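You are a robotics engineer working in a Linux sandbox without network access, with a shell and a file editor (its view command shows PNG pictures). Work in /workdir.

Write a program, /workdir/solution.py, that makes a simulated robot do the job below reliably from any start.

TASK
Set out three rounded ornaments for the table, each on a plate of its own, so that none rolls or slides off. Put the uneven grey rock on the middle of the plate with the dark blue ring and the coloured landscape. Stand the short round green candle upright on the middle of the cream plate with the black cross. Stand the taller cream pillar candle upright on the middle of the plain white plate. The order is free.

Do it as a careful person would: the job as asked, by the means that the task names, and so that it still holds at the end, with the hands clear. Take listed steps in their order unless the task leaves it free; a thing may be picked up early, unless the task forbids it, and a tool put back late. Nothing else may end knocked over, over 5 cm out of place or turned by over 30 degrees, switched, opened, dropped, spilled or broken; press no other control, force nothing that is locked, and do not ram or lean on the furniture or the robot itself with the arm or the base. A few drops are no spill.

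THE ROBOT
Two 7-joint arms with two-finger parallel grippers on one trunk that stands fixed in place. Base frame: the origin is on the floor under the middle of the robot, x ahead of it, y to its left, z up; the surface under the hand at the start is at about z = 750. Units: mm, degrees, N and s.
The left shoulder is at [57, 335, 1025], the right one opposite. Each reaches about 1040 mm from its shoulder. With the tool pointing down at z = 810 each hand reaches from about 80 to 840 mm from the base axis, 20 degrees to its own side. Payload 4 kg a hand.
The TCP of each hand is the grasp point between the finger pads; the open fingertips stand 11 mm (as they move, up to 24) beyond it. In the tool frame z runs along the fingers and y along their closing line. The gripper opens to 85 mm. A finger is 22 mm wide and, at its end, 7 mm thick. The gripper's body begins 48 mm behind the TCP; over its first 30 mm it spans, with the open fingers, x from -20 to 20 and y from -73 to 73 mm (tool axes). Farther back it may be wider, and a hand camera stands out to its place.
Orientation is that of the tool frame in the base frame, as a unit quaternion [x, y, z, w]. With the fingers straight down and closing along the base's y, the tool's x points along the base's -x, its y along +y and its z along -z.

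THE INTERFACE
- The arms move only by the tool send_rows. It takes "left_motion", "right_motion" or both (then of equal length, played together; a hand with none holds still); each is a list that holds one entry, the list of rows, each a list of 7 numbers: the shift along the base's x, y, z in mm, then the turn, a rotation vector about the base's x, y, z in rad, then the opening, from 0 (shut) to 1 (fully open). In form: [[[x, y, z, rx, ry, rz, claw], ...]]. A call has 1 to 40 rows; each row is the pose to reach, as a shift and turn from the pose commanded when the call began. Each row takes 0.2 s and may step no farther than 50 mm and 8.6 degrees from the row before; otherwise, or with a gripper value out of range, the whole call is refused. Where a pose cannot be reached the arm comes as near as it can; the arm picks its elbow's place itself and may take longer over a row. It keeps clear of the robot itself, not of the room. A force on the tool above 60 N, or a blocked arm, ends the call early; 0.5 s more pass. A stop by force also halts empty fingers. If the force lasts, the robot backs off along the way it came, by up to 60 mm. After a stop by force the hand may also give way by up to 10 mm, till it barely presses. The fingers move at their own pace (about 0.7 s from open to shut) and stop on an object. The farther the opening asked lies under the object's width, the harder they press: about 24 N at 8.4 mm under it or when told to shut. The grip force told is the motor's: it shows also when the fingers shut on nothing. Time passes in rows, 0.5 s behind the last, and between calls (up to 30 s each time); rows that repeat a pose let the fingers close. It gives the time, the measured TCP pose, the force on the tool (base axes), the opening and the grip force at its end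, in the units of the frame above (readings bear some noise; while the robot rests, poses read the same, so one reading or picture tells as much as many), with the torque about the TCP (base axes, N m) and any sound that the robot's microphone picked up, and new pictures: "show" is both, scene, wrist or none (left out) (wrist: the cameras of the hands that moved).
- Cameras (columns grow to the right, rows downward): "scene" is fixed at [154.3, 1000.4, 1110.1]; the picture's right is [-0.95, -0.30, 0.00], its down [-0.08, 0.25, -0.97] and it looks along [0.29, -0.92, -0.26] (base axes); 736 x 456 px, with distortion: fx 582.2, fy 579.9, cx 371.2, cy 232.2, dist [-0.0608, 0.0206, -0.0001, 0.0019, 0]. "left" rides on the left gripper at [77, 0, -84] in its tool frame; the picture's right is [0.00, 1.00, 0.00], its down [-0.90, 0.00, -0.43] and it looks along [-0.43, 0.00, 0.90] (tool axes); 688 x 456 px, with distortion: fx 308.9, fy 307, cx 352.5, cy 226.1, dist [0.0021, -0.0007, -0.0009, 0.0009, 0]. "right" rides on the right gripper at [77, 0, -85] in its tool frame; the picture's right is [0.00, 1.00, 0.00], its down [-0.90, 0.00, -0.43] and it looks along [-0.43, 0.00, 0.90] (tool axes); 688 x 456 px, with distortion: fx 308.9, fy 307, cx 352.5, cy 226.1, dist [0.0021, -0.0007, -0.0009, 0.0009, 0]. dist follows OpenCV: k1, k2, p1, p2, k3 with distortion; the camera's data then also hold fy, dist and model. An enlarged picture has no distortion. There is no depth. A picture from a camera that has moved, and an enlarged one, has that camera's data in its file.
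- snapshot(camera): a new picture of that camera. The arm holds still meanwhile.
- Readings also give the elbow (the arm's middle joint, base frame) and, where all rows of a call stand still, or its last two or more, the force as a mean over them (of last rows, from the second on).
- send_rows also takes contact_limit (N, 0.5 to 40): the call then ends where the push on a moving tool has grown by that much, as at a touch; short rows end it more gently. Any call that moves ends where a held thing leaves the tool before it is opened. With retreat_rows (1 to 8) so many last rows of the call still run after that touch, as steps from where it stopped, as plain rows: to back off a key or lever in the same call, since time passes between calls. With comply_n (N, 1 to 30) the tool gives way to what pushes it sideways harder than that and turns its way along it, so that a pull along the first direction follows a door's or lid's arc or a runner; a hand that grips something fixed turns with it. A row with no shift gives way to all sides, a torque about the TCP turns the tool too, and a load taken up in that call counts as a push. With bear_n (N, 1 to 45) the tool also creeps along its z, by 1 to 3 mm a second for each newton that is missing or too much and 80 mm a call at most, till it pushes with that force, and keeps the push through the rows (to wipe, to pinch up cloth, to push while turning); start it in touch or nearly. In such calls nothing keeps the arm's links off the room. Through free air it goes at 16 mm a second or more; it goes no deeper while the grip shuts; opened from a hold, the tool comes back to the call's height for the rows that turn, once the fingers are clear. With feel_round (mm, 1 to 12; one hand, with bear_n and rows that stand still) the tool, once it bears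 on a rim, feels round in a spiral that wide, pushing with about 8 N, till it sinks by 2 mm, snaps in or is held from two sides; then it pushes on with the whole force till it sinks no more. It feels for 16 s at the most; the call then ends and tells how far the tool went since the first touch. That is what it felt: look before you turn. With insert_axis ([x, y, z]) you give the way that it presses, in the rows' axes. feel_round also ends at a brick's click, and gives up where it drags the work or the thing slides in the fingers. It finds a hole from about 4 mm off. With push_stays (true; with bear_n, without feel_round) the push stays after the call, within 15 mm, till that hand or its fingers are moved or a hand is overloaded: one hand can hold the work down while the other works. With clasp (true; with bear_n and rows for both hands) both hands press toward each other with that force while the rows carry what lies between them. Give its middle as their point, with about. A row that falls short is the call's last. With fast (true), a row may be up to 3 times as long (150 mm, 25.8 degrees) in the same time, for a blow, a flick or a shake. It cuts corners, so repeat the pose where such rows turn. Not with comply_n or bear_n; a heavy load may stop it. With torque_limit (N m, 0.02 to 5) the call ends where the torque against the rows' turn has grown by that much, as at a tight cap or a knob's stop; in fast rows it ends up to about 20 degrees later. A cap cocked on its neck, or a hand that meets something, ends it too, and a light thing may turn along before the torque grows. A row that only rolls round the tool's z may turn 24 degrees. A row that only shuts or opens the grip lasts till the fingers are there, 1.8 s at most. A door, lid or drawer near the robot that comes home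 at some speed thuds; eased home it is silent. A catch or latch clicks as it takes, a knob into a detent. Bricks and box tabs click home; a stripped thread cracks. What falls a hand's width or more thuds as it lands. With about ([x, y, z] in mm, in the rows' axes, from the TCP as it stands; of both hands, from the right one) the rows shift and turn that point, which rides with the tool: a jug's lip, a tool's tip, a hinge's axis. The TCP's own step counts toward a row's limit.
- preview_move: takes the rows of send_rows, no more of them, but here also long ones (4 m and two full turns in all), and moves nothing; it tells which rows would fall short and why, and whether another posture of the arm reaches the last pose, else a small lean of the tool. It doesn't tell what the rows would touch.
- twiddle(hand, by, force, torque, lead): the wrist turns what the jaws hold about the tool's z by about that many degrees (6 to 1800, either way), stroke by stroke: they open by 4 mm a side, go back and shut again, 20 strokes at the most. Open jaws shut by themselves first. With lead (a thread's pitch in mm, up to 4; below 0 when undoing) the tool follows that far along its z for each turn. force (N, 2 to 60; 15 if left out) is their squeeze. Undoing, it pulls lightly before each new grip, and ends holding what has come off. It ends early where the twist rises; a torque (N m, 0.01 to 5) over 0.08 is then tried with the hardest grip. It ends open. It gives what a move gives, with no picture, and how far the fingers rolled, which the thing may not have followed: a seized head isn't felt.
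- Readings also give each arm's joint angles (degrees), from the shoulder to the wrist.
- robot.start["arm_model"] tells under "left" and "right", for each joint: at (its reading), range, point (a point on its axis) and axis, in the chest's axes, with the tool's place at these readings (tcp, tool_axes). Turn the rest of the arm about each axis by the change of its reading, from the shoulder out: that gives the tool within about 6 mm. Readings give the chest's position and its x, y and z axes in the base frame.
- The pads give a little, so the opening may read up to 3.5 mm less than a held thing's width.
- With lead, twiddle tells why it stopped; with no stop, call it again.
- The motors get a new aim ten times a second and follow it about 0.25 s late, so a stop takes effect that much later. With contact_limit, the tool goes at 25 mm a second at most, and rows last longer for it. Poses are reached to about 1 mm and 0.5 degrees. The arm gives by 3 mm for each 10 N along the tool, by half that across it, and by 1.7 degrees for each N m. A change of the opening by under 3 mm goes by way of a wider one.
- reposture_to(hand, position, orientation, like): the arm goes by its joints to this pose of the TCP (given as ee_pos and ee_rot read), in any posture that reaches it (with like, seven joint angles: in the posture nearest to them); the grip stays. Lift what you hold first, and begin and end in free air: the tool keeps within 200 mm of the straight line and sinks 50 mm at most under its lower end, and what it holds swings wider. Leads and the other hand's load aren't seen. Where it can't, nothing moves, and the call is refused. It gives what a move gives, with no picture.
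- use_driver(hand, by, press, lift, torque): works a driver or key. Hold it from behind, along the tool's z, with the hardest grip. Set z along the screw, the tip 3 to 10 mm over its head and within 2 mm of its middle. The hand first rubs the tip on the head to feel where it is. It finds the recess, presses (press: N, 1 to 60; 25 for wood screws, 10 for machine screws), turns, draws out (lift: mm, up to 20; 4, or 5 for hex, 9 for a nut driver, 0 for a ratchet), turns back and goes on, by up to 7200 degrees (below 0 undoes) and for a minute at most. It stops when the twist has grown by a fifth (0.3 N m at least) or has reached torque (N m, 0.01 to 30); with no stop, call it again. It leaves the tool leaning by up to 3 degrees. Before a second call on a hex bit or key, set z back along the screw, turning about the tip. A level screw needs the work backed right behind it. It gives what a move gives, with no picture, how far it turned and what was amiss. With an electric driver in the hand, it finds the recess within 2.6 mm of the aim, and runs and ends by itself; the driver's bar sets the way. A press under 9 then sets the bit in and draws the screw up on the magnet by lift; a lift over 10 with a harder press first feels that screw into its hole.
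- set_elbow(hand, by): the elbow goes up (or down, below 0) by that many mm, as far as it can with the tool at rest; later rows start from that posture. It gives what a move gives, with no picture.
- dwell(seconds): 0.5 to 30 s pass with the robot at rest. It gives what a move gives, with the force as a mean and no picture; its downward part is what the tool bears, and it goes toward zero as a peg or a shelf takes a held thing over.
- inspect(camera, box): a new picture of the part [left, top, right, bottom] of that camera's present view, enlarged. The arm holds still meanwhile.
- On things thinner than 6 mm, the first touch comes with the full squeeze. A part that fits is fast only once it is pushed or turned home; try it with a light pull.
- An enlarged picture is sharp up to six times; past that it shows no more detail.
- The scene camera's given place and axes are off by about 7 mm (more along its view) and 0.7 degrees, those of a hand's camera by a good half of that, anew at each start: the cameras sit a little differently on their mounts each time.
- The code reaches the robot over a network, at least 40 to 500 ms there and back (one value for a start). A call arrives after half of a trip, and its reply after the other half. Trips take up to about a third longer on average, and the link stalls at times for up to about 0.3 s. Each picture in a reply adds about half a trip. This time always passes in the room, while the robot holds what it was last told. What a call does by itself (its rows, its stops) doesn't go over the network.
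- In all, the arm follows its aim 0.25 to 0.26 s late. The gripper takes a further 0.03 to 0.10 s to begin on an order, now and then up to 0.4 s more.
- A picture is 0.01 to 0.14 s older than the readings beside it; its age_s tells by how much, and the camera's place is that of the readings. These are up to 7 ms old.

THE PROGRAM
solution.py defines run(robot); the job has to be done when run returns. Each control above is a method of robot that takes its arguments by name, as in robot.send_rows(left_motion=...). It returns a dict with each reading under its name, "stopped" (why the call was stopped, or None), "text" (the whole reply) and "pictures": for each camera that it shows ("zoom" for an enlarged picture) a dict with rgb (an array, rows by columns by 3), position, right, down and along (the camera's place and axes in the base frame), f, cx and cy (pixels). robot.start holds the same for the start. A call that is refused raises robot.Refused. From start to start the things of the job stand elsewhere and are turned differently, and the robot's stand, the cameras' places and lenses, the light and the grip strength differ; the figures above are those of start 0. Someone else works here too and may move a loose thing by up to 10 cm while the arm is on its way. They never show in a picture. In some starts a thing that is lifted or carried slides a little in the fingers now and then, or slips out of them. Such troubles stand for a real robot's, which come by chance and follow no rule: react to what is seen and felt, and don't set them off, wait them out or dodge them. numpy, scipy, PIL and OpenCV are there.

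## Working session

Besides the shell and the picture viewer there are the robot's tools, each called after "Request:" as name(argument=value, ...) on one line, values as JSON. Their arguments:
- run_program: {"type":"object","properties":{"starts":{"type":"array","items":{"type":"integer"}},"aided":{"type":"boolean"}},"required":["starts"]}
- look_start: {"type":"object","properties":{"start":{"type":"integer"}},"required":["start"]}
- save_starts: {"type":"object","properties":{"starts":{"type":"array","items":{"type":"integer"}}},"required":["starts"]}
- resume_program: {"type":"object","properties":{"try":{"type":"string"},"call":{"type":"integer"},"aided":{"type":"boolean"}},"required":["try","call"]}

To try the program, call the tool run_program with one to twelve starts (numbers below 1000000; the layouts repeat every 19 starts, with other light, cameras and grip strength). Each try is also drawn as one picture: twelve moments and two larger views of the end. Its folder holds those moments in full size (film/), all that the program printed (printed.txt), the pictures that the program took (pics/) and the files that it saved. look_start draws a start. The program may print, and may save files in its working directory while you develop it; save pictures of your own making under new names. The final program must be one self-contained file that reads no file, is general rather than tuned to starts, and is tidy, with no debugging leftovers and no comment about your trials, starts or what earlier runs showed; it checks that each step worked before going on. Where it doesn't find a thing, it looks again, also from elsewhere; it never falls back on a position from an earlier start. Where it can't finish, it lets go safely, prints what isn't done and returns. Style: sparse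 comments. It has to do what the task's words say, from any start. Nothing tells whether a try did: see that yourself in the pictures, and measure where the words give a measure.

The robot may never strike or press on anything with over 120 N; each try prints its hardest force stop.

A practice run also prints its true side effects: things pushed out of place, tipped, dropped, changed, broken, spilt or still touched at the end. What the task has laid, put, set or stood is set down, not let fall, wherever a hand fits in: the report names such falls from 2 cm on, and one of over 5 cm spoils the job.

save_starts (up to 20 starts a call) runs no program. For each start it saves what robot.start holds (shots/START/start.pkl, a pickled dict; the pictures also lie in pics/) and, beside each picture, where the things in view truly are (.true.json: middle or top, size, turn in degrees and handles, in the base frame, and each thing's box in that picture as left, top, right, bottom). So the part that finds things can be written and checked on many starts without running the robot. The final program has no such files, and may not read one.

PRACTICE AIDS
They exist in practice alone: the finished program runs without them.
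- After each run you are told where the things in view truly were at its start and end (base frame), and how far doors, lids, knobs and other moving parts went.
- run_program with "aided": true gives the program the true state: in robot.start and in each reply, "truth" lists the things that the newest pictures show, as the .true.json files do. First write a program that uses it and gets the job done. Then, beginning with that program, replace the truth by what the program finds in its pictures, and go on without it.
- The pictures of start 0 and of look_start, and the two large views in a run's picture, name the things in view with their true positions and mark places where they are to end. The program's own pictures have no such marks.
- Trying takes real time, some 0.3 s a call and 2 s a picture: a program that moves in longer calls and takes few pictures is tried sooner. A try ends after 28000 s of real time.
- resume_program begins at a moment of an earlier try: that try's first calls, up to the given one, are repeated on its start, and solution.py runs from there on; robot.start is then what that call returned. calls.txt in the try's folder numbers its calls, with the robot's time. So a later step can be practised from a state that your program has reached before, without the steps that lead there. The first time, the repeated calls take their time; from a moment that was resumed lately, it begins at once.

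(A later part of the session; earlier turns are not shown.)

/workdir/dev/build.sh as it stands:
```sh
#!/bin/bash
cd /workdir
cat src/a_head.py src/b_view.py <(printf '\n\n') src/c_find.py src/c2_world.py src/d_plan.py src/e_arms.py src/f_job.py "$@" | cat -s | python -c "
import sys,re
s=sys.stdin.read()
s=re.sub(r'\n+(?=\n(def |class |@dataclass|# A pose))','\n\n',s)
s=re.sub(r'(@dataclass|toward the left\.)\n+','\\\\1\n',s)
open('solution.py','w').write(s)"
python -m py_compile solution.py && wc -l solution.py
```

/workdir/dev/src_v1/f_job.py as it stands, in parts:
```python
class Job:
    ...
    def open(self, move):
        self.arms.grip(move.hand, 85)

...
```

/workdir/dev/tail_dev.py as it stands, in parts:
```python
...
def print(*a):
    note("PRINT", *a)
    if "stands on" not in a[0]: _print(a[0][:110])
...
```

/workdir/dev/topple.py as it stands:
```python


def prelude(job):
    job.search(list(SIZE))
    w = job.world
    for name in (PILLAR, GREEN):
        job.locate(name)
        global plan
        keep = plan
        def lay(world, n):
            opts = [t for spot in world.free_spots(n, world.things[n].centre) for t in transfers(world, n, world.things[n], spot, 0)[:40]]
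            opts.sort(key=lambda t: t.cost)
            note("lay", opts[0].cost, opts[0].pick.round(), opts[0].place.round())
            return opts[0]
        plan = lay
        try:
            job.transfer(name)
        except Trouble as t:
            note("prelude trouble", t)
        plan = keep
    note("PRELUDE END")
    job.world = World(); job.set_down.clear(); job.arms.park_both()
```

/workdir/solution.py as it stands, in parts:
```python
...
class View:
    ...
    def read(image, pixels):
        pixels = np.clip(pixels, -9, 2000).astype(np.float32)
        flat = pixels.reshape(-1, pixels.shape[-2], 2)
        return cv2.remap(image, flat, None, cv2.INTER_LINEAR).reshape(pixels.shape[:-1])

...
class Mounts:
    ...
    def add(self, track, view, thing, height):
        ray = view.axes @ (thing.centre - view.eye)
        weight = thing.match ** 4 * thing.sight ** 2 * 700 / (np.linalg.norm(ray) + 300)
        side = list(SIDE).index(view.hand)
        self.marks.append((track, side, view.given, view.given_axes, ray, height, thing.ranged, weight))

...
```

```bash
cd /workdir && python -W ignore dev/rep.py 018 10; grep -n "" runs/018_start49/notes.txt | sed -n '28,90p' | cut -c1-175
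```

```text
018_start44 [182] plans 5 grips 3
    [27] plan grey rock landscape plate right 91 [ 886. -471.  789.   93.  -20.  -25.] [ 477. -324.  807.   75.  -20.  -25.] 0.1s
    [27] UNREACH right 7 right hand would fall short: row 2, 3, 4 (row 2: joint 4 at its end (1 is at the shoulder); short b
    [53] see 11 landscape plate MISSED {'name': 'painted lake plate', 'centre': [482.0, -332.0, 759.0], 'size': [236.0, 236.
    [58] see 12 landscape plate MISSED {'name': 'painted lake plate', 'centre': [482.0, -332.0, 759.0], 'size': [236.0, 236.
    [74] plan green candle None left 39 [916. 137. 777. -13.  35.   0.] [820.  -0. 777. -23.  35.   0.] 0.4s
    [78] see 15 green candle [913.1  79.1 773. ] yaw 0 rise 90 m 1.00 s 0.83 ERR 6.2 true yaw 43.0 tilt 0
    [78] plan green candle cross plate right 61 [913.  79. 777.  26.  50.   0.] [ 902. -229.  795.   22.   50.    0.] 0.0s
    [107] see 19 cross plate MISSED {'name': 'painted cross plate', 'centre': [902.0, -230.0, 759.0], 'size': [253.0, 230.0,
018_start46 [188] plans 5 grips 3
    [33] plan grey rock landscape plate right 61 [ 837. -384.  781.  -66.   30.    5.] [ 466. -341.  799.  -62.   30.    5.] 0.1s
018_start49 [301] plans 8 grips 6
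    [26] park left [-7.0, 27.1, -26.8, 66.2, 22.09] 9.3s
    [29] plan grey rock landscape plate right 73 [ 522. -502.  781.  -65.   30.    5.] [ 375. -282.  799.   69.   30.    5.] 0.1s
    [29] route  aside 120 lift 57
    [39] route  aside 120 lift 57
    [85] park right [-10.5, 15.9, 16.2, 87.4, 175] 14.8s
    [140] see 21 cream pillar candle MISSED {'name': 'cream pillar candle', 'centre': [322.0, 302.0, 804.0], 'size': [72.0, 
    [140] PRINT The cream pillar candle: it was not seen under the hand.
    [172] STOP stopped in row 2 (left hand): the held thing left the tool; the commanded pose is now the measured one
    [176] PRINT The cream pillar candle: stopped in row 2 (left hand): the held thing left the tool; the commanded pose is n
    [183] see 25 cream pillar candle [352.6 187.2 800. ] yaw 0 rise 90 m 0.79 s 1.00 ERR 11.7 true yaw -154.0 tilt 18
018_start55 [190] plans 3 grips 3
    [118] route  aside 180 lift 72
    [136] route  aside 180 lift 72
018_start68 [217] plans 4 grips 4
    [27] plan grey rock landscape plate right 73 [ 529. -503.  784.  -40.    0.  -20.] [ 375. -274.  802.   24.    0.  -20.] 0.2s
    [27] route  aside 60 lift 57
    [39] route  aside 120 lift 57
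    [53] see 12 landscape plate MISSED {'name': 'painted lake plate', 'centre': [377.0, -278.0, 759.0], 'size': [236.0, 236.
    [89] STOP stopped in row 6 (right hand): the held thing left the tool; the commanded pose is now the measured one
    [93] PRINT The green candle: stopped in row 6 (right hand): the held thing left the tool; the commanded pose is now the 
{'grey': [1.9, 3.3], 'green': [0.7, 1.4], 'cream': [0.6, 1.5], 'landscape': [0.9, 2.0], 'cross': [0.8, 1.4], 'white': [0.7, 1.2]}
28:[106] grip right 0 67.8 [34.2, 69.7, -11.0, 45.4, 15.9, 35.5, -8.1]
29:[106] route [746.  29. 852.  27.  30.   0.] aside 0 lift 57
30:[114] see 17 cross plate [ 770. -125.  759.] yaw 120 rise 90 m 1.00 s 0.44 ERR 1.0 true yaw 118.0 tilt 0
31:[120] lower True [ 0.2  0.1  0.2  0.2 -0.   0. ] 67.8
32:[120] see 18 cross plate [ 769.7 -125.4  759. ] yaw 120 rise 90 m 1.00 s 0.47 ERR 1.3 true yaw 118.0 tilt 0
33:[122] grip right 85 85.4 [12.8, 55.3, -6.1, 75.1, 12.5, 20.2, -9.2]
34:[126] see 19 cross plate [ 770.9 -125.   759. ] yaw 118 rise 90 m 1.00 s 1.00 ERR 0.1 true yaw 118.0 tilt 0
35:[126] see 19 green candle [ 771.4 -124.2  791. ] yaw 106 rise 90 m 1.00 s 1.00 ERR 1.0 true yaw -75.0 tilt 0
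36:[131] see 20 cream pillar candle [351.2 371.3 800. ] yaw 0 rise 90 m 0.88 s 1.00 ERR 0.4 true yaw -152.0 tilt 0
37:[131] plan cream pillar candle white plate left 14 [351. 371. 828.   8.   0.   0.] [404.  39. 834. -40.   0.   0.] 0.1s
38:[131] route [378. 205. 906. -16.   0.   0.] aside 0 lift 72
39:[137] park right [56.3, 34.3, -19.8, 72.1, 16.4, 49.5, -11.1] -> [-9.3, 16.1, 17.6, 87.4, -4.7, 77.6, 27.4] 5.8s
40:[140] see 21 cream pillar candle MISSED {'name': 'cream pillar candle', 'centre': [322.0, 302.0, 804.0], 'size': [72.0, 72.0, 108.0], 'yaw': -153.0, 'tilt': 0, 'foot_top_z'
41:[140] PRINT The cream pillar candle: it was not seen under the hand.
42:[144] park left [-39.8, 12.5, -36.3, 123.7, 9.8, 46.8, -10.7] -> [-47.5, 19.8, -35.3, 85.8, 11.5, 78.4, 11.3] 3.9s
43:[149] see 22 cream pillar candle [314.6 284.5 800. ] yaw 0 rise 90 m 1.00 s 1.00 ERR 0.6 true yaw -153.0 tilt 0
44:[149] plan cream pillar candle white plate left 19 [315. 284. 828. -10. -10.   0.] [404.  39. 834. -10. -10.   0.] 0.2s
45:[149] route [360. 162. 906. -10. -10.   0.] aside 0 lift 72
46:[155] park right [56.3, 34.2, -20.1, 72.3, 16.6, 49.3, -10.9] -> [-9.7, 16.2, 17.3, 87.1, -4.9, 77.4, 27.6] 5.5s
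47:[159] see 23 cream pillar candle [314.4 284.4 800. ] yaw 0 rise 90 m 1.00 s 1.00 ERR 0.8 true yaw -153.0 tilt 0
48:[167] grip left 0 72.3 [-18.1, 28.7, -36.6, 127.9, 23.4, 41.2, -26.1]
49:[167] route [359. 162. 906. -10. -10.   0.] aside 0 lift 72
50:[172] STOP stopped in row 2 (left hand): the held thing left the tool; the commanded pose is now the measured one
51:[174] grip left 85 84.8 [-3.6, 28.2, -42.1, 107.9, 16.0, 60.6, -35.4]
52:[176] PRINT The cream pillar candle: stopped in row 2 (left hand): the held thing left the tool; the commanded pose is now the measured one.
53:[179] park left [-5.5, 22.8, -43.7, 96.9, 11.3, 75.4, -30.7] -> [-46.7, 19.3, -33.7, 85.9, 10.6, 78.2, 12.4] 2.8s
54:[183] see 25 cream pillar candle [352.6 187.2 800. ] yaw 0 rise 90 m 0.79 s 1.00 ERR 11.7 true yaw -154.0 tilt 18
55:[183] plan cream pillar candle white plate right 19 [353. 187. 828.  61.   0.   0.] [404.  39. 834.  47.   0.   0.] 0.2s
56:[183] route [379. 113. 906.  54.   0.   0.] aside 0 lift 72
57:[187] see 26 cream pillar candle [349.2 178.7 800. ] yaw 0 rise 90 m 0.57 s 1.00 ERR 7.3 true yaw -154.0 tilt 18
58:[187] plan cream pillar candle white plate right 18 [349. 179. 828.  60.   0.   0.] [404.  39. 834.  47.   0.   0.] 0.1s
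59:[187] route [377. 109. 906.  54.   0.   0.] aside 0 lift 72
60:[189] see 27 cream pillar candle [349.7 179.6 800. ] yaw 0 rise 90 m 0.59 s 1.00 ERR 7.2 true yaw -154.0 tilt 18
61:[196] grip right 0 75.0 [51.9, 50.2, -16.5, 72.1, 14.7, 59.5, -9.6]
62:[196] route [377. 109. 906.  54.   0.   0.] aside 0 lift 72
63:[203] see 29 white plate [405.   38.6 760.5] yaw 0 rise 90 m 1.00 s 0.67 ERR 1.0 true yaw 111.0 tilt 0
64:[209] lower True [-0.4 -0.   5.2  0.1  0.1 -0.2] 71.4
65:[209] see 30 white plate [404.9  38.6 760.5] yaw 0 rise 90 m 1.00 s 0.62 ERR 1.2 true yaw 111.0 tilt 0
66:[210] grip right 85 85.1 [38.5, 40.0, -13.6, 90.9, 11.5, 50.4, -9.4]
67:[216] see 31 white plate [405.4  38.9 760.5] yaw 0 rise 90 m 1.00 s 1.00 ERR 0.6 true yaw 111.0 tilt 0
68:[216] see 31 cream pillar candle [395.1  26.3 806. ] yaw 137 rise 90 m 1.00 s 1.00 ERR 1.1 true yaw -163.0 tilt 0
69:[216] plan cream pillar candle white plate right 17 [395.  26. 834.  47.   0.   0.] [405.  39. 834.  47.   0.   0.] 0.2s
70:[216] route [400.  33. 906.  47.   0.   0.] aside 0 lift 72
71:[218] see 32 cream pillar candle [395.2  25.7 806. ] yaw 137 rise 90 m 1.00 s 1.00 ERR 1.6 true yaw -163.0 tilt 0
72:[225] grip right 0 71.7 [38.0, 38.8, -13.6, 94.5, 11.5, 48.1, -9.5]
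73:[225] route [400.  32. 906.  47.   0.   0.] aside 0 lift 72
74:[228] STOP stopped in row 6 (right hand): the held thing left the tool; the commanded pose is now the measured one
75:[230] grip right 85 84.6 [37.2, 32.9, -14.9, 89.8, 9.6, 58.4, -8.3]
76:[232] PRINT The cream pillar candle: stopped in row 6 (right hand): the held thing left the tool; the commanded pose is now the measured one.
77:[234] see 34 white plate [405.4  38.9 760.5] yaw 0 rise 90 m 1.00 s 1.00 ERR 0.6 true yaw 111.0 tilt 0
78:[234] see 34 cream pillar candle [385.8  30.6 806. ] yaw 137 rise 90 m 1.00 s 1.00 ERR 0.4 true yaw -165.0 tilt 0
79:[234] plan cream pillar candle white plate left 21 [386.  31. 834. -43.   0.   0.] [405.  39. 834. -70.   0.   0.] 0.1s
80:[234] route [396.  35. 906. -56.   0.   0.] aside 0 lift 72
81:[238] park right [31.5, 8.9, -17.7, 104.2, 4.3, 50.0, -3.9] -> [-11.4, 15.9, 15.1, 87.3, -4.3, 77.3, 26.8] 4.1s
82:[243] see 35 cream pillar candle [385.8  30.9 806. ] yaw 137 rise 90 m 1.00 s 1.00 ERR 0.2 true yaw -165.0 tilt 0
83:[250] grip left 0 71.4 [16.4, 40.3, -40.1, 103.4, 33.7, 48.9, -30.0]
84:[250] route [396.  35. 906. -56.   0.   0.] aside 0 lift 72
85:[256] see 37 white plate [405.4  39.8 760.5] yaw 0 rise 90 m 1.00 s 0.67 ERR 1.0 true yaw 111.0 tilt 0
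86:[262] lower True [-0.7 -0.2  1.5  0.1 -0.2 -0.1] 71.4
87:[262] see 38 white plate [405.4  40.  760.5] yaw 0 rise 90 m 1.00 s 0.62 ERR 1.1 true yaw 111.0 tilt 0
88:[264] grip left 85 84.8 [11.1, 43.5, -46.1, 101.3, 38.6, 52.7, -4.1]
89:[271] park left [8.0, 36.4, -51.2, 95.2, 31.0, 63.9, 2.1] -> [-48.8, 20.1, -37.1, 85.8, 11.8, 78.5, 10.9] 5.1s
90:[275] see 39 white plate [405.8  39.2 760.5] yaw 0 rise 90 m 1.00 s 1.00 ERR 0.3 true yaw 111.0 tilt 0
```

View /workdir/runs/018_start49/film.png

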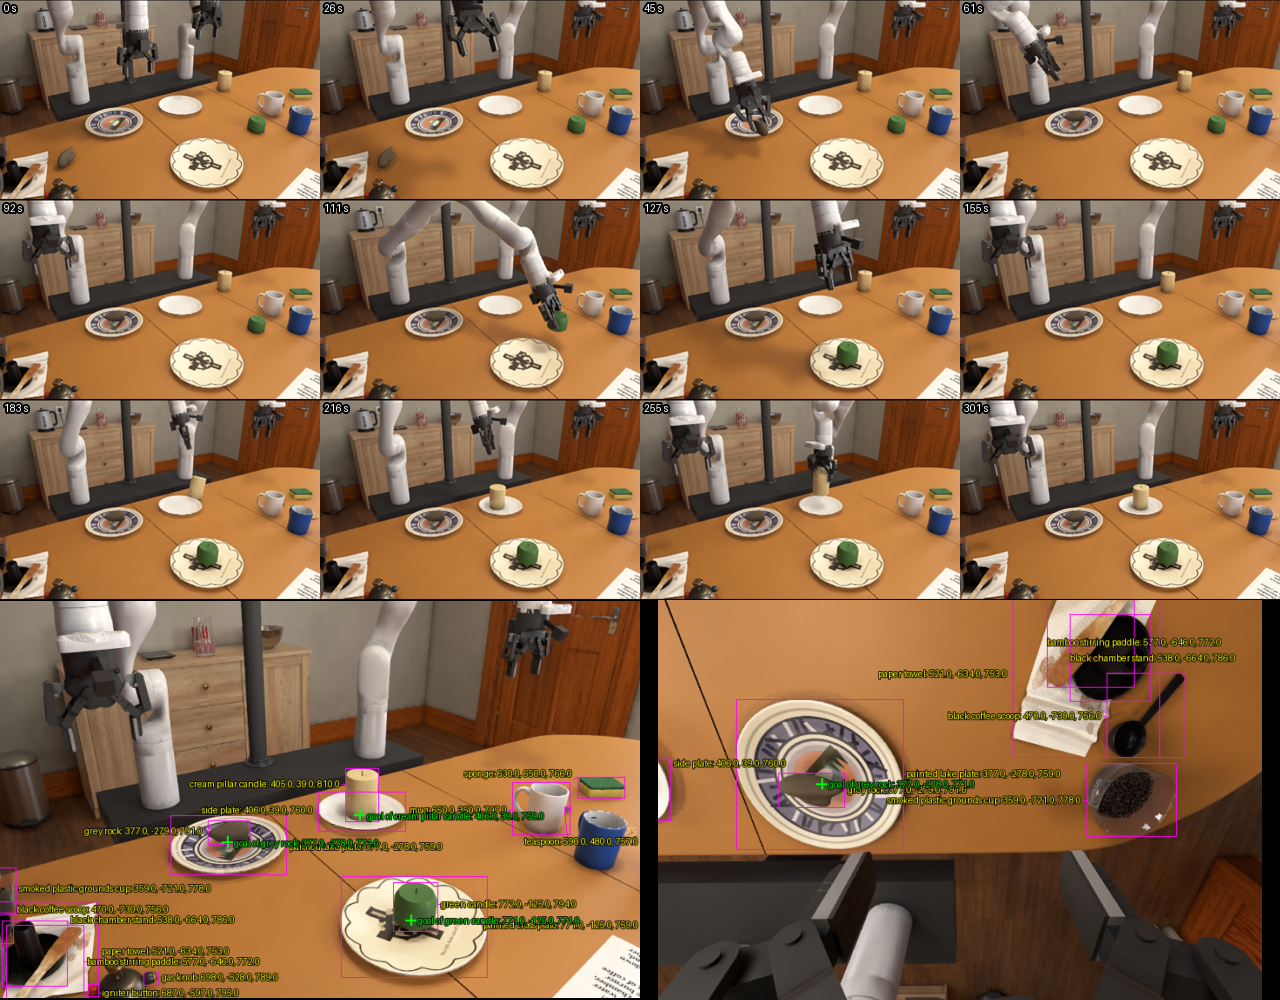

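```bash
cd /workdir && rm -rf dev/src_v3 && cp -r src dev/src_v3 && dev/build.sh && python - <<'EOF'
import ast,re,collections
s=open('solution.py').read();t=ast.parse(s)
names=set()
for n in ast.walk(t):
    if isinstance(n,(ast.FunctionDef,ast.ClassDef)): names.add(n.name)
    if isinstance(n,ast.Name) and isinstance(n.ctx,ast.Store): names.add(n.id)
    if isinstance(n,ast.Attribute) and isinstance(n.ctx,ast.Store): names.add(n.attr)
    if isinstance(n,ast.alias): names.add(n.asname or n.name)
    if isinstance(n,ast.arg): names.add(n.arg)
print('once only:',[n for n in names if len(re.findall(r'\b'+n+r'\b',s))<2])
for f in ast.walk(t):
    if isinstance(f,ast.FunctionDef):
        st={n.id for n in ast.walk(f) if isinstance(n,ast.Name) and isinstance(n.ctx,ast.Store)}|{a.arg for a in f.args.args}
        ld={n.id for n in ast.walk(f) if isinstance(n,ast.Name) and isinstance(n.ctx,ast.Load)}
        if st-ld-{'_','self'}: print(f.name,st-ld-{'_','self'})
print('long',[i+1 for i,l in enumerate(s.splitlines()) if len(l)>120])
print([l.strip() for l in s.splitlines() if '#' in l])
print(re.findall(r'truth|open\(|pickle|imwrite|sleep',s))
EOF
dev/build.sh dev/tail_dev.py dev/topple.py
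```

```text
1009 solution.py
once only: []
long []
['# radius, height', "WELL = {LAKE: 18.0, CROSS: 18.0, WHITE: 6.0}  # height of each plate's middle", '# The open hand as balls (x, y, z, radius) in the tool frame; the first two are the fingertips.', '# x, y, yaw and pitch of the left hand; the right hand mirrors it', 'GRIP = {ROCK: (28, 58), GREEN: (63, 72), PILLAR: (67, 76)}  # openings of a sound hold', "yaw: float = 0.0  # of the rock's long axis, or toward a lying candle's wick", "rise: float = 90.0  # of a candle's wick: 90 upright, 0 lying, -90 upside down", 'match: float = 1.0  # share of the visible outline that the picture bears out', 'sight: float = 1.0  # share of the outline that was in sight', 'ranged: bool = False  # whether its distance comes from its apparent size', '# A pose is (x, y, z, yaw, pitch, roll). At zero angles the fingers point down and the camera is', "# on the +x side; pitch swings the fingers toward the camera's side, roll toward the left.", "# With the elbow right over the shoulder, the shoulder's joints wind up against one another.", "self.tracks = {}  # a thing's track lasts for as long as it stands still", 'self.failures = []  # transfers that did not work', 'if plate == LAKE:  # lying along the painted shore, the rock could not be told from it', 'self.set_down = set()  # ornaments that were put on their plates, as opposed to having fallen there', 'if not known.rise:  # the view along a lying candle is too flat to measure it']
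[]
1122 solution.py
```

Request:
run_program(starts=[20,33,41], aided=true)

```text
start 20: the program ran to its end; ended at 345 s after 165 calls; force stops 0; side effects: none; picture: runs/019_start20/film.png
truly, at the start (base frame, mm): grey rock middle [833.0, -402.0, 773.0], turned -121.0 degrees; painted lake plate middle [396.0, -190.0, 759.0], turned 3.0 degrees; green candle middle [729.0, 200.0, 776.0], turned 106.0 degrees; painted cross plate middle [717.0, -175.0, 759.0], turned 4.0 degrees; cream pillar candle middle [300.0, 498.0, 804.0], turned -168.0 degrees; side plate middle [402.0, 82.0, 760.0], turned -89.0 degrees; smoked plastic grounds cup middle [359.0, -671.0, 778.0], turned 172.0 degrees; mug middle [650.0, 400.0, 797.0], turned -160.0 degrees; black coffee scoop middle [470.0, -680.0, 756.0], turned 142.0 degrees; black chamber stand middle [538.0, -614.0, 786.0], turned -180.0 degrees; paper towel middle [521.0, -583.0, 753.0], its own corners [[638.0, -554.0, 752.0], [442.0, -505.0, 760.0], [411.0, -615.0, 751.0], [614.0, -665.0, 751.0]], 93% lying open; bamboo stirring paddle middle [577.0, -596.0, 772.0], turned 142.0 degrees; mug middle [800.0, 380.0, 797.0], turned 150.0 degrees; teaspoon middle [590.0, 530.0, 757.0], turned -10.0 degrees
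truly, at the end (base frame, mm): grey rock middle [395.0, -188.0, 791.0], turned -80.0 degrees; painted lake plate middle [396.0, -190.0, 759.0], turned 2.0 degrees; green candle middle [718.0, -174.0, 794.0], turned 40.0 degrees; painted cross plate middle [717.0, -175.0, 759.0], turned 4.0 degrees; cream pillar candle middle [404.0, 82.0, 810.0], turned -99.0 degrees; side plate middle [402.0, 82.0, 760.0], turned -89.0 degrees; bamboo stirring paddle middle [577.0, -596.0, 772.0], turned 142.0 degrees; black chamber stand middle [538.0, -614.0, 786.0], turned -180.0 degrees; paper towel middle [521.0, -583.0, 753.0], its own corners [[638.0, -554.0, 752.0], [442.0, -505.0, 760.0], [411.0, -615.0, 751.0], [614.0, -665.0, 751.0]], 93% lying open; black coffee scoop middle [470.0, -680.0, 756.0], turned 142.0 degrees; teaspoon middle [590.0, 530.0, 757.0], turned -10.0 degrees; smoked plastic grounds cup middle [359.0, -671.0, 778.0], turned 172.0 degrees; mug middle [650.0, 400.0, 797.0], turned -160.0 degrees; gas knob middle [699.0, -478.0, 789.0], turned to 0.0 degrees (shut 0.0, open 120.0); butane burner middle [693.0, -515.0, 792.0], turned 171.0 degrees; sponge middle [630.0, 700.0, 766.0]
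truly, parts that move: igniter button slides from 0 (shut) to 4 (open) mm: -0 at the start, -0 to -0 on the way, -0 at the end; gas knob turns from 0 (shut) to 120 (open) degrees: 0 at the start, 0 to 0 on the way, 0 at the end

start 33: the program ran to its end; ended at 331 s after 168 calls; force stops 0; side effects: none; picture: runs/019_start33/film.png
truly, at the start (base frame, mm): grey rock middle [698.0, -207.0, 773.0], turned -9.0 degrees; painted lake plate middle [323.0, -377.0, 759.0], turned 48.0 degrees; green candle middle [523.0, -49.0, 776.0], turned -61.0 degrees; painted cross plate middle [755.0, 68.0, 759.0], turned -91.0 degrees; cream pillar candle middle [344.0, 253.0, 804.0], turned 99.0 degrees; side plate middle [304.0, 35.0, 760.0], turned 114.0 degrees; mug middle [600.0, 350.0, 797.0], turned -160.0 degrees; mug middle [750.0, 330.0, 797.0], turned 150.0 degrees; gas knob middle [649.0, -528.0, 789.0], turned to 0.0 degrees (shut 0.0, open 120.0); teaspoon middle [540.0, 480.0, 757.0], turned -10.0 degrees; butane burner middle [643.0, -565.0, 792.0], turned 171.0 degrees; igniter button middle [638.0, -597.0, 795.0], slid to -0.0 (shut 0.0, open 4.0); bamboo stirring paddle middle [527.0, -646.0, 772.0], turned 142.0 degrees
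truly, at the end (base frame, mm): grey rock middle [322.0, -378.0, 791.0], turned -9.0 degrees; painted lake plate middle [323.0, -377.0, 759.0], turned 48.0 degrees; green candle middle [755.0, 67.0, 794.0], turned -179.0 degrees; painted cross plate middle [755.0, 68.0, 759.0], turned -91.0 degrees; cream pillar candle middle [303.0, 36.0, 810.0], turned 64.0 degrees; side plate middle [304.0, 35.0, 760.0], turned 114.0 degrees; teaspoon middle [540.0, 480.0, 757.0], turned -10.0 degrees; bamboo stirring paddle middle [527.0, -646.0, 772.0], turned 142.0 degrees; gas knob middle [649.0, -528.0, 789.0], turned to 0.0 degrees (shut 0.0, open 120.0); paper towel middle [471.0, -633.0, 753.0], its own corners [[588.0, -604.0, 752.0], [392.0, -555.0, 760.0], [361.0, -665.0, 751.0], [564.0, -715.0, 751.0]], 93% lying open; black chamber stand middle [488.0, -664.0, 786.0], turned -180.0 degrees; mug middle [600.0, 350.0, 797.0], turned -160.0 degrees; igniter button middle [638.0, -597.0, 795.0], slid to -0.0 (shut 0.0, open 4.0); butane burner middle [643.0, -565.0, 792.0], turned 171.0 degrees; sponge middle [580.0, 650.0, 766.0]; black coffee scoop middle [420.0, -730.0, 756.0], turned 142.0 degrees
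truly, parts that move: gas knob turns from 0 (shut) to 120 (open) degrees: 0 at the start, 0 to 0 on the way, 0 at the end; igniter button slides from 0 (shut) to 4 (open) mm: -0 at the start, -0 to -0 on the way, -0 at the end

start 41: the program ran to its end; ended at 342 s after 157 calls; force stops 0; side effects: none; picture: runs/019_start41/film.png
truly, at the start (base frame, mm): grey rock middle [712.0, -282.0, 773.0], turned -122.0 degrees; painted lake plate middle [427.0, -245.0, 759.0], turned -14.0 degrees; green candle middle [843.0, 178.0, 776.0], turned -136.0 degrees; painted cross plate middle [770.0, -45.0, 759.0], turned 86.0 degrees; cream pillar candle middle [474.0, 391.0, 804.0], turned -25.0 degrees; side plate middle [413.0, 45.0, 760.0], turned 166.0 degrees; mug middle [650.0, 350.0, 797.0], turned -160.0 degrees; smoked plastic grounds cup middle [359.0, -721.0, 778.0], turned 172.0 degrees; black coffee scoop middle [470.0, -730.0, 756.0], turned 142.0 degrees; paper towel middle [521.0, -633.0, 753.0], its own corners [[638.0, -604.0, 752.0], [442.0, -555.0, 760.0], [411.0, -665.0, 751.0], [614.0, -715.0, 751.0]], 93% lying open; black chamber stand middle [538.0, -664.0, 786.0], turned -180.0 degrees; bamboo stirring paddle middle [577.0, -646.0, 772.0], turned 142.0 degrees; teaspoon middle [590.0, 480.0, 757.0], turned -10.0 degrees; mug middle [800.0, 330.0, 797.0], turned 150.0 degrees
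truly, at the end (base frame, mm): grey rock middle [425.0, -248.0, 791.0], turned -105.0 degrees; painted lake plate middle [427.0, -245.0, 759.0], turned -14.0 degrees; green candle middle [770.0, -44.0, 794.0], turned -149.0 degrees; painted cross plate middle [770.0, -45.0, 759.0], turned 85.0 degrees; cream pillar candle middle [414.0, 47.0, 810.0], turned -45.0 degrees; side plate middle [413.0, 45.0, 760.0], turned 166.0 degrees; teaspoon middle [590.0, 480.0, 757.0], turned -10.0 degrees; bamboo stirring paddle middle [577.0, -646.0, 772.0], turned 142.0 degrees; paper towel middle [521.0, -633.0, 753.0], its own corners [[638.0, -604.0, 752.0], [442.0, -555.0, 760.0], [411.0, -665.0, 751.0], [614.0, -715.0, 751.0]], 93% lying open; black chamber stand middle [538.0, -664.0, 786.0], turned -180.0 degrees; mug middle [650.0, 350.0, 797.0], turned -160.0 degrees; gas knob middle [699.0, -528.0, 789.0], turned to 0.0 degrees (shut 0.0, open 120.0); igniter button middle [688.0, -597.0, 795.0], slid to -0.0 (shut 0.0, open 4.0); black coffee scoop middle [470.0, -730.0, 756.0], turned 142.0 degrees; sponge middle [630.0, 650.0, 766.0]; smoked plastic grounds cup middle [359.0, -721.0, 778.0], turned 172.0 degrees
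truly, parts that move: gas knob turns from 0 (shut) to 120 (open) degrees: 0 at the start, 0 to 0 on the way, 0 at the end; igniter button slides from 0 (shut) to 4 (open) mm: -0 at the start, -0 to -0 on the way, -0 at the end
```

```bash
cd /workdir && for s in 20 33 41; do echo == $s; grep -n "PRELUDE END" runs/019_start$s/notes.txt; sed -n '/PRELUDE END/,$p' runs/019_start$s/notes.txt | grep -E "search (green|cream)|PRINT" | cut -c1-140; done; dev/build.sh && tail -32 solution.py && md5sum solution.py && cp solution.py dev/final_v3.py
```

```text
== 20
25:[117] PRELUDE END
[153] search green candle [697.8 121.9 783. ] yaw 163 rise 0 m 1.00 s 1.00 ERR 0.9 true yaw -108.0 tilt 90 views 0
[153] search cream pillar candle [418.4 401.6 786. ] yaw 70 rise 0 m 1.00 s 1.00 ERR 3.9 true yaw -19.0 tilt 90 views 0
[345] PRINT The grey rock stands on the landscape plate.
[345] PRINT The green candle stands on the cross plate.
[345] PRINT The cream pillar candle stands on the white plate.
== 33
31:[119] PRELUDE END
[143] search green candle [617.9 -81.8 783. ] yaw 140 rise 0 m 1.00 s 1.00 ERR 2.9 true yaw -126.0 tilt 90 views 0
[143] search cream pillar candle [344.9 252.5 800. ] yaw 0 rise 90 m 0.95 s 1.00 ERR 1.9 true yaw 99.0 tilt 0 views 1
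[331] PRINT The grey rock stands on the landscape plate.
[331] PRINT The green candle stands on the cross plate.
[331] PRINT The cream pillar candle stands on the white plate.
== 41
25:[106] PRELUDE END
[136] search green candle [842.9 180.9 773. ] yaw 0 rise 90 m 1.00 s 1.00 ERR 1.3 true yaw -133.0 tilt 0 views 5
[136] search cream pillar candle [540.8 399.4 786. ] yaw 53 rise 0 m 1.00 s 1.00 ERR 5.2 true yaw -37.0 tilt 90 views 0
[342] PRINT The grey rock stands on the landscape plate.
[342] PRINT The green candle stands on the cross plate.
[342] PRINT The cream pillar candle stands on the white plate.
1009 solution.py
                self.locate(name)
                centred = things[name].rise == 90 and gap(things[name].centre, things[plate].centre) < CENTRED[name]
                if centred and name in self.set_down:
                    return None
                if tries_left:
                    self.transfer(name)
            except Stuck as reason:
                return str(reason)
            except Trouble as trouble:
                print(f"The {name}: {trouble}.")
        return "it could not be set down on the middle of its plate"

    def run(self):
        """Goes over the ornaments until a whole round finds nothing left to move."""
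        amiss = dict.fromkeys(JOBS, "it was not checked")
        try:
            self.search(list(SIZE))
            for _ in range(ROUNDS):
                before = self.attempts
                for name in JOBS:
                    amiss[name] = self.settle(name)
                if self.attempts == before:
                    break
            self.arms.park_both()
        except Trouble as trouble:
            print(f"Stopped: {trouble}.")
        for name, reason in amiss.items():
            print(f"Not done, the {name}: {reason}." if reason else f"The {name} stands on the {JOBS[name]}.")


def run(robot):
    Job(robot).run()
a5eca185f34c9eb357fe99f702b6a540  solution.py
```

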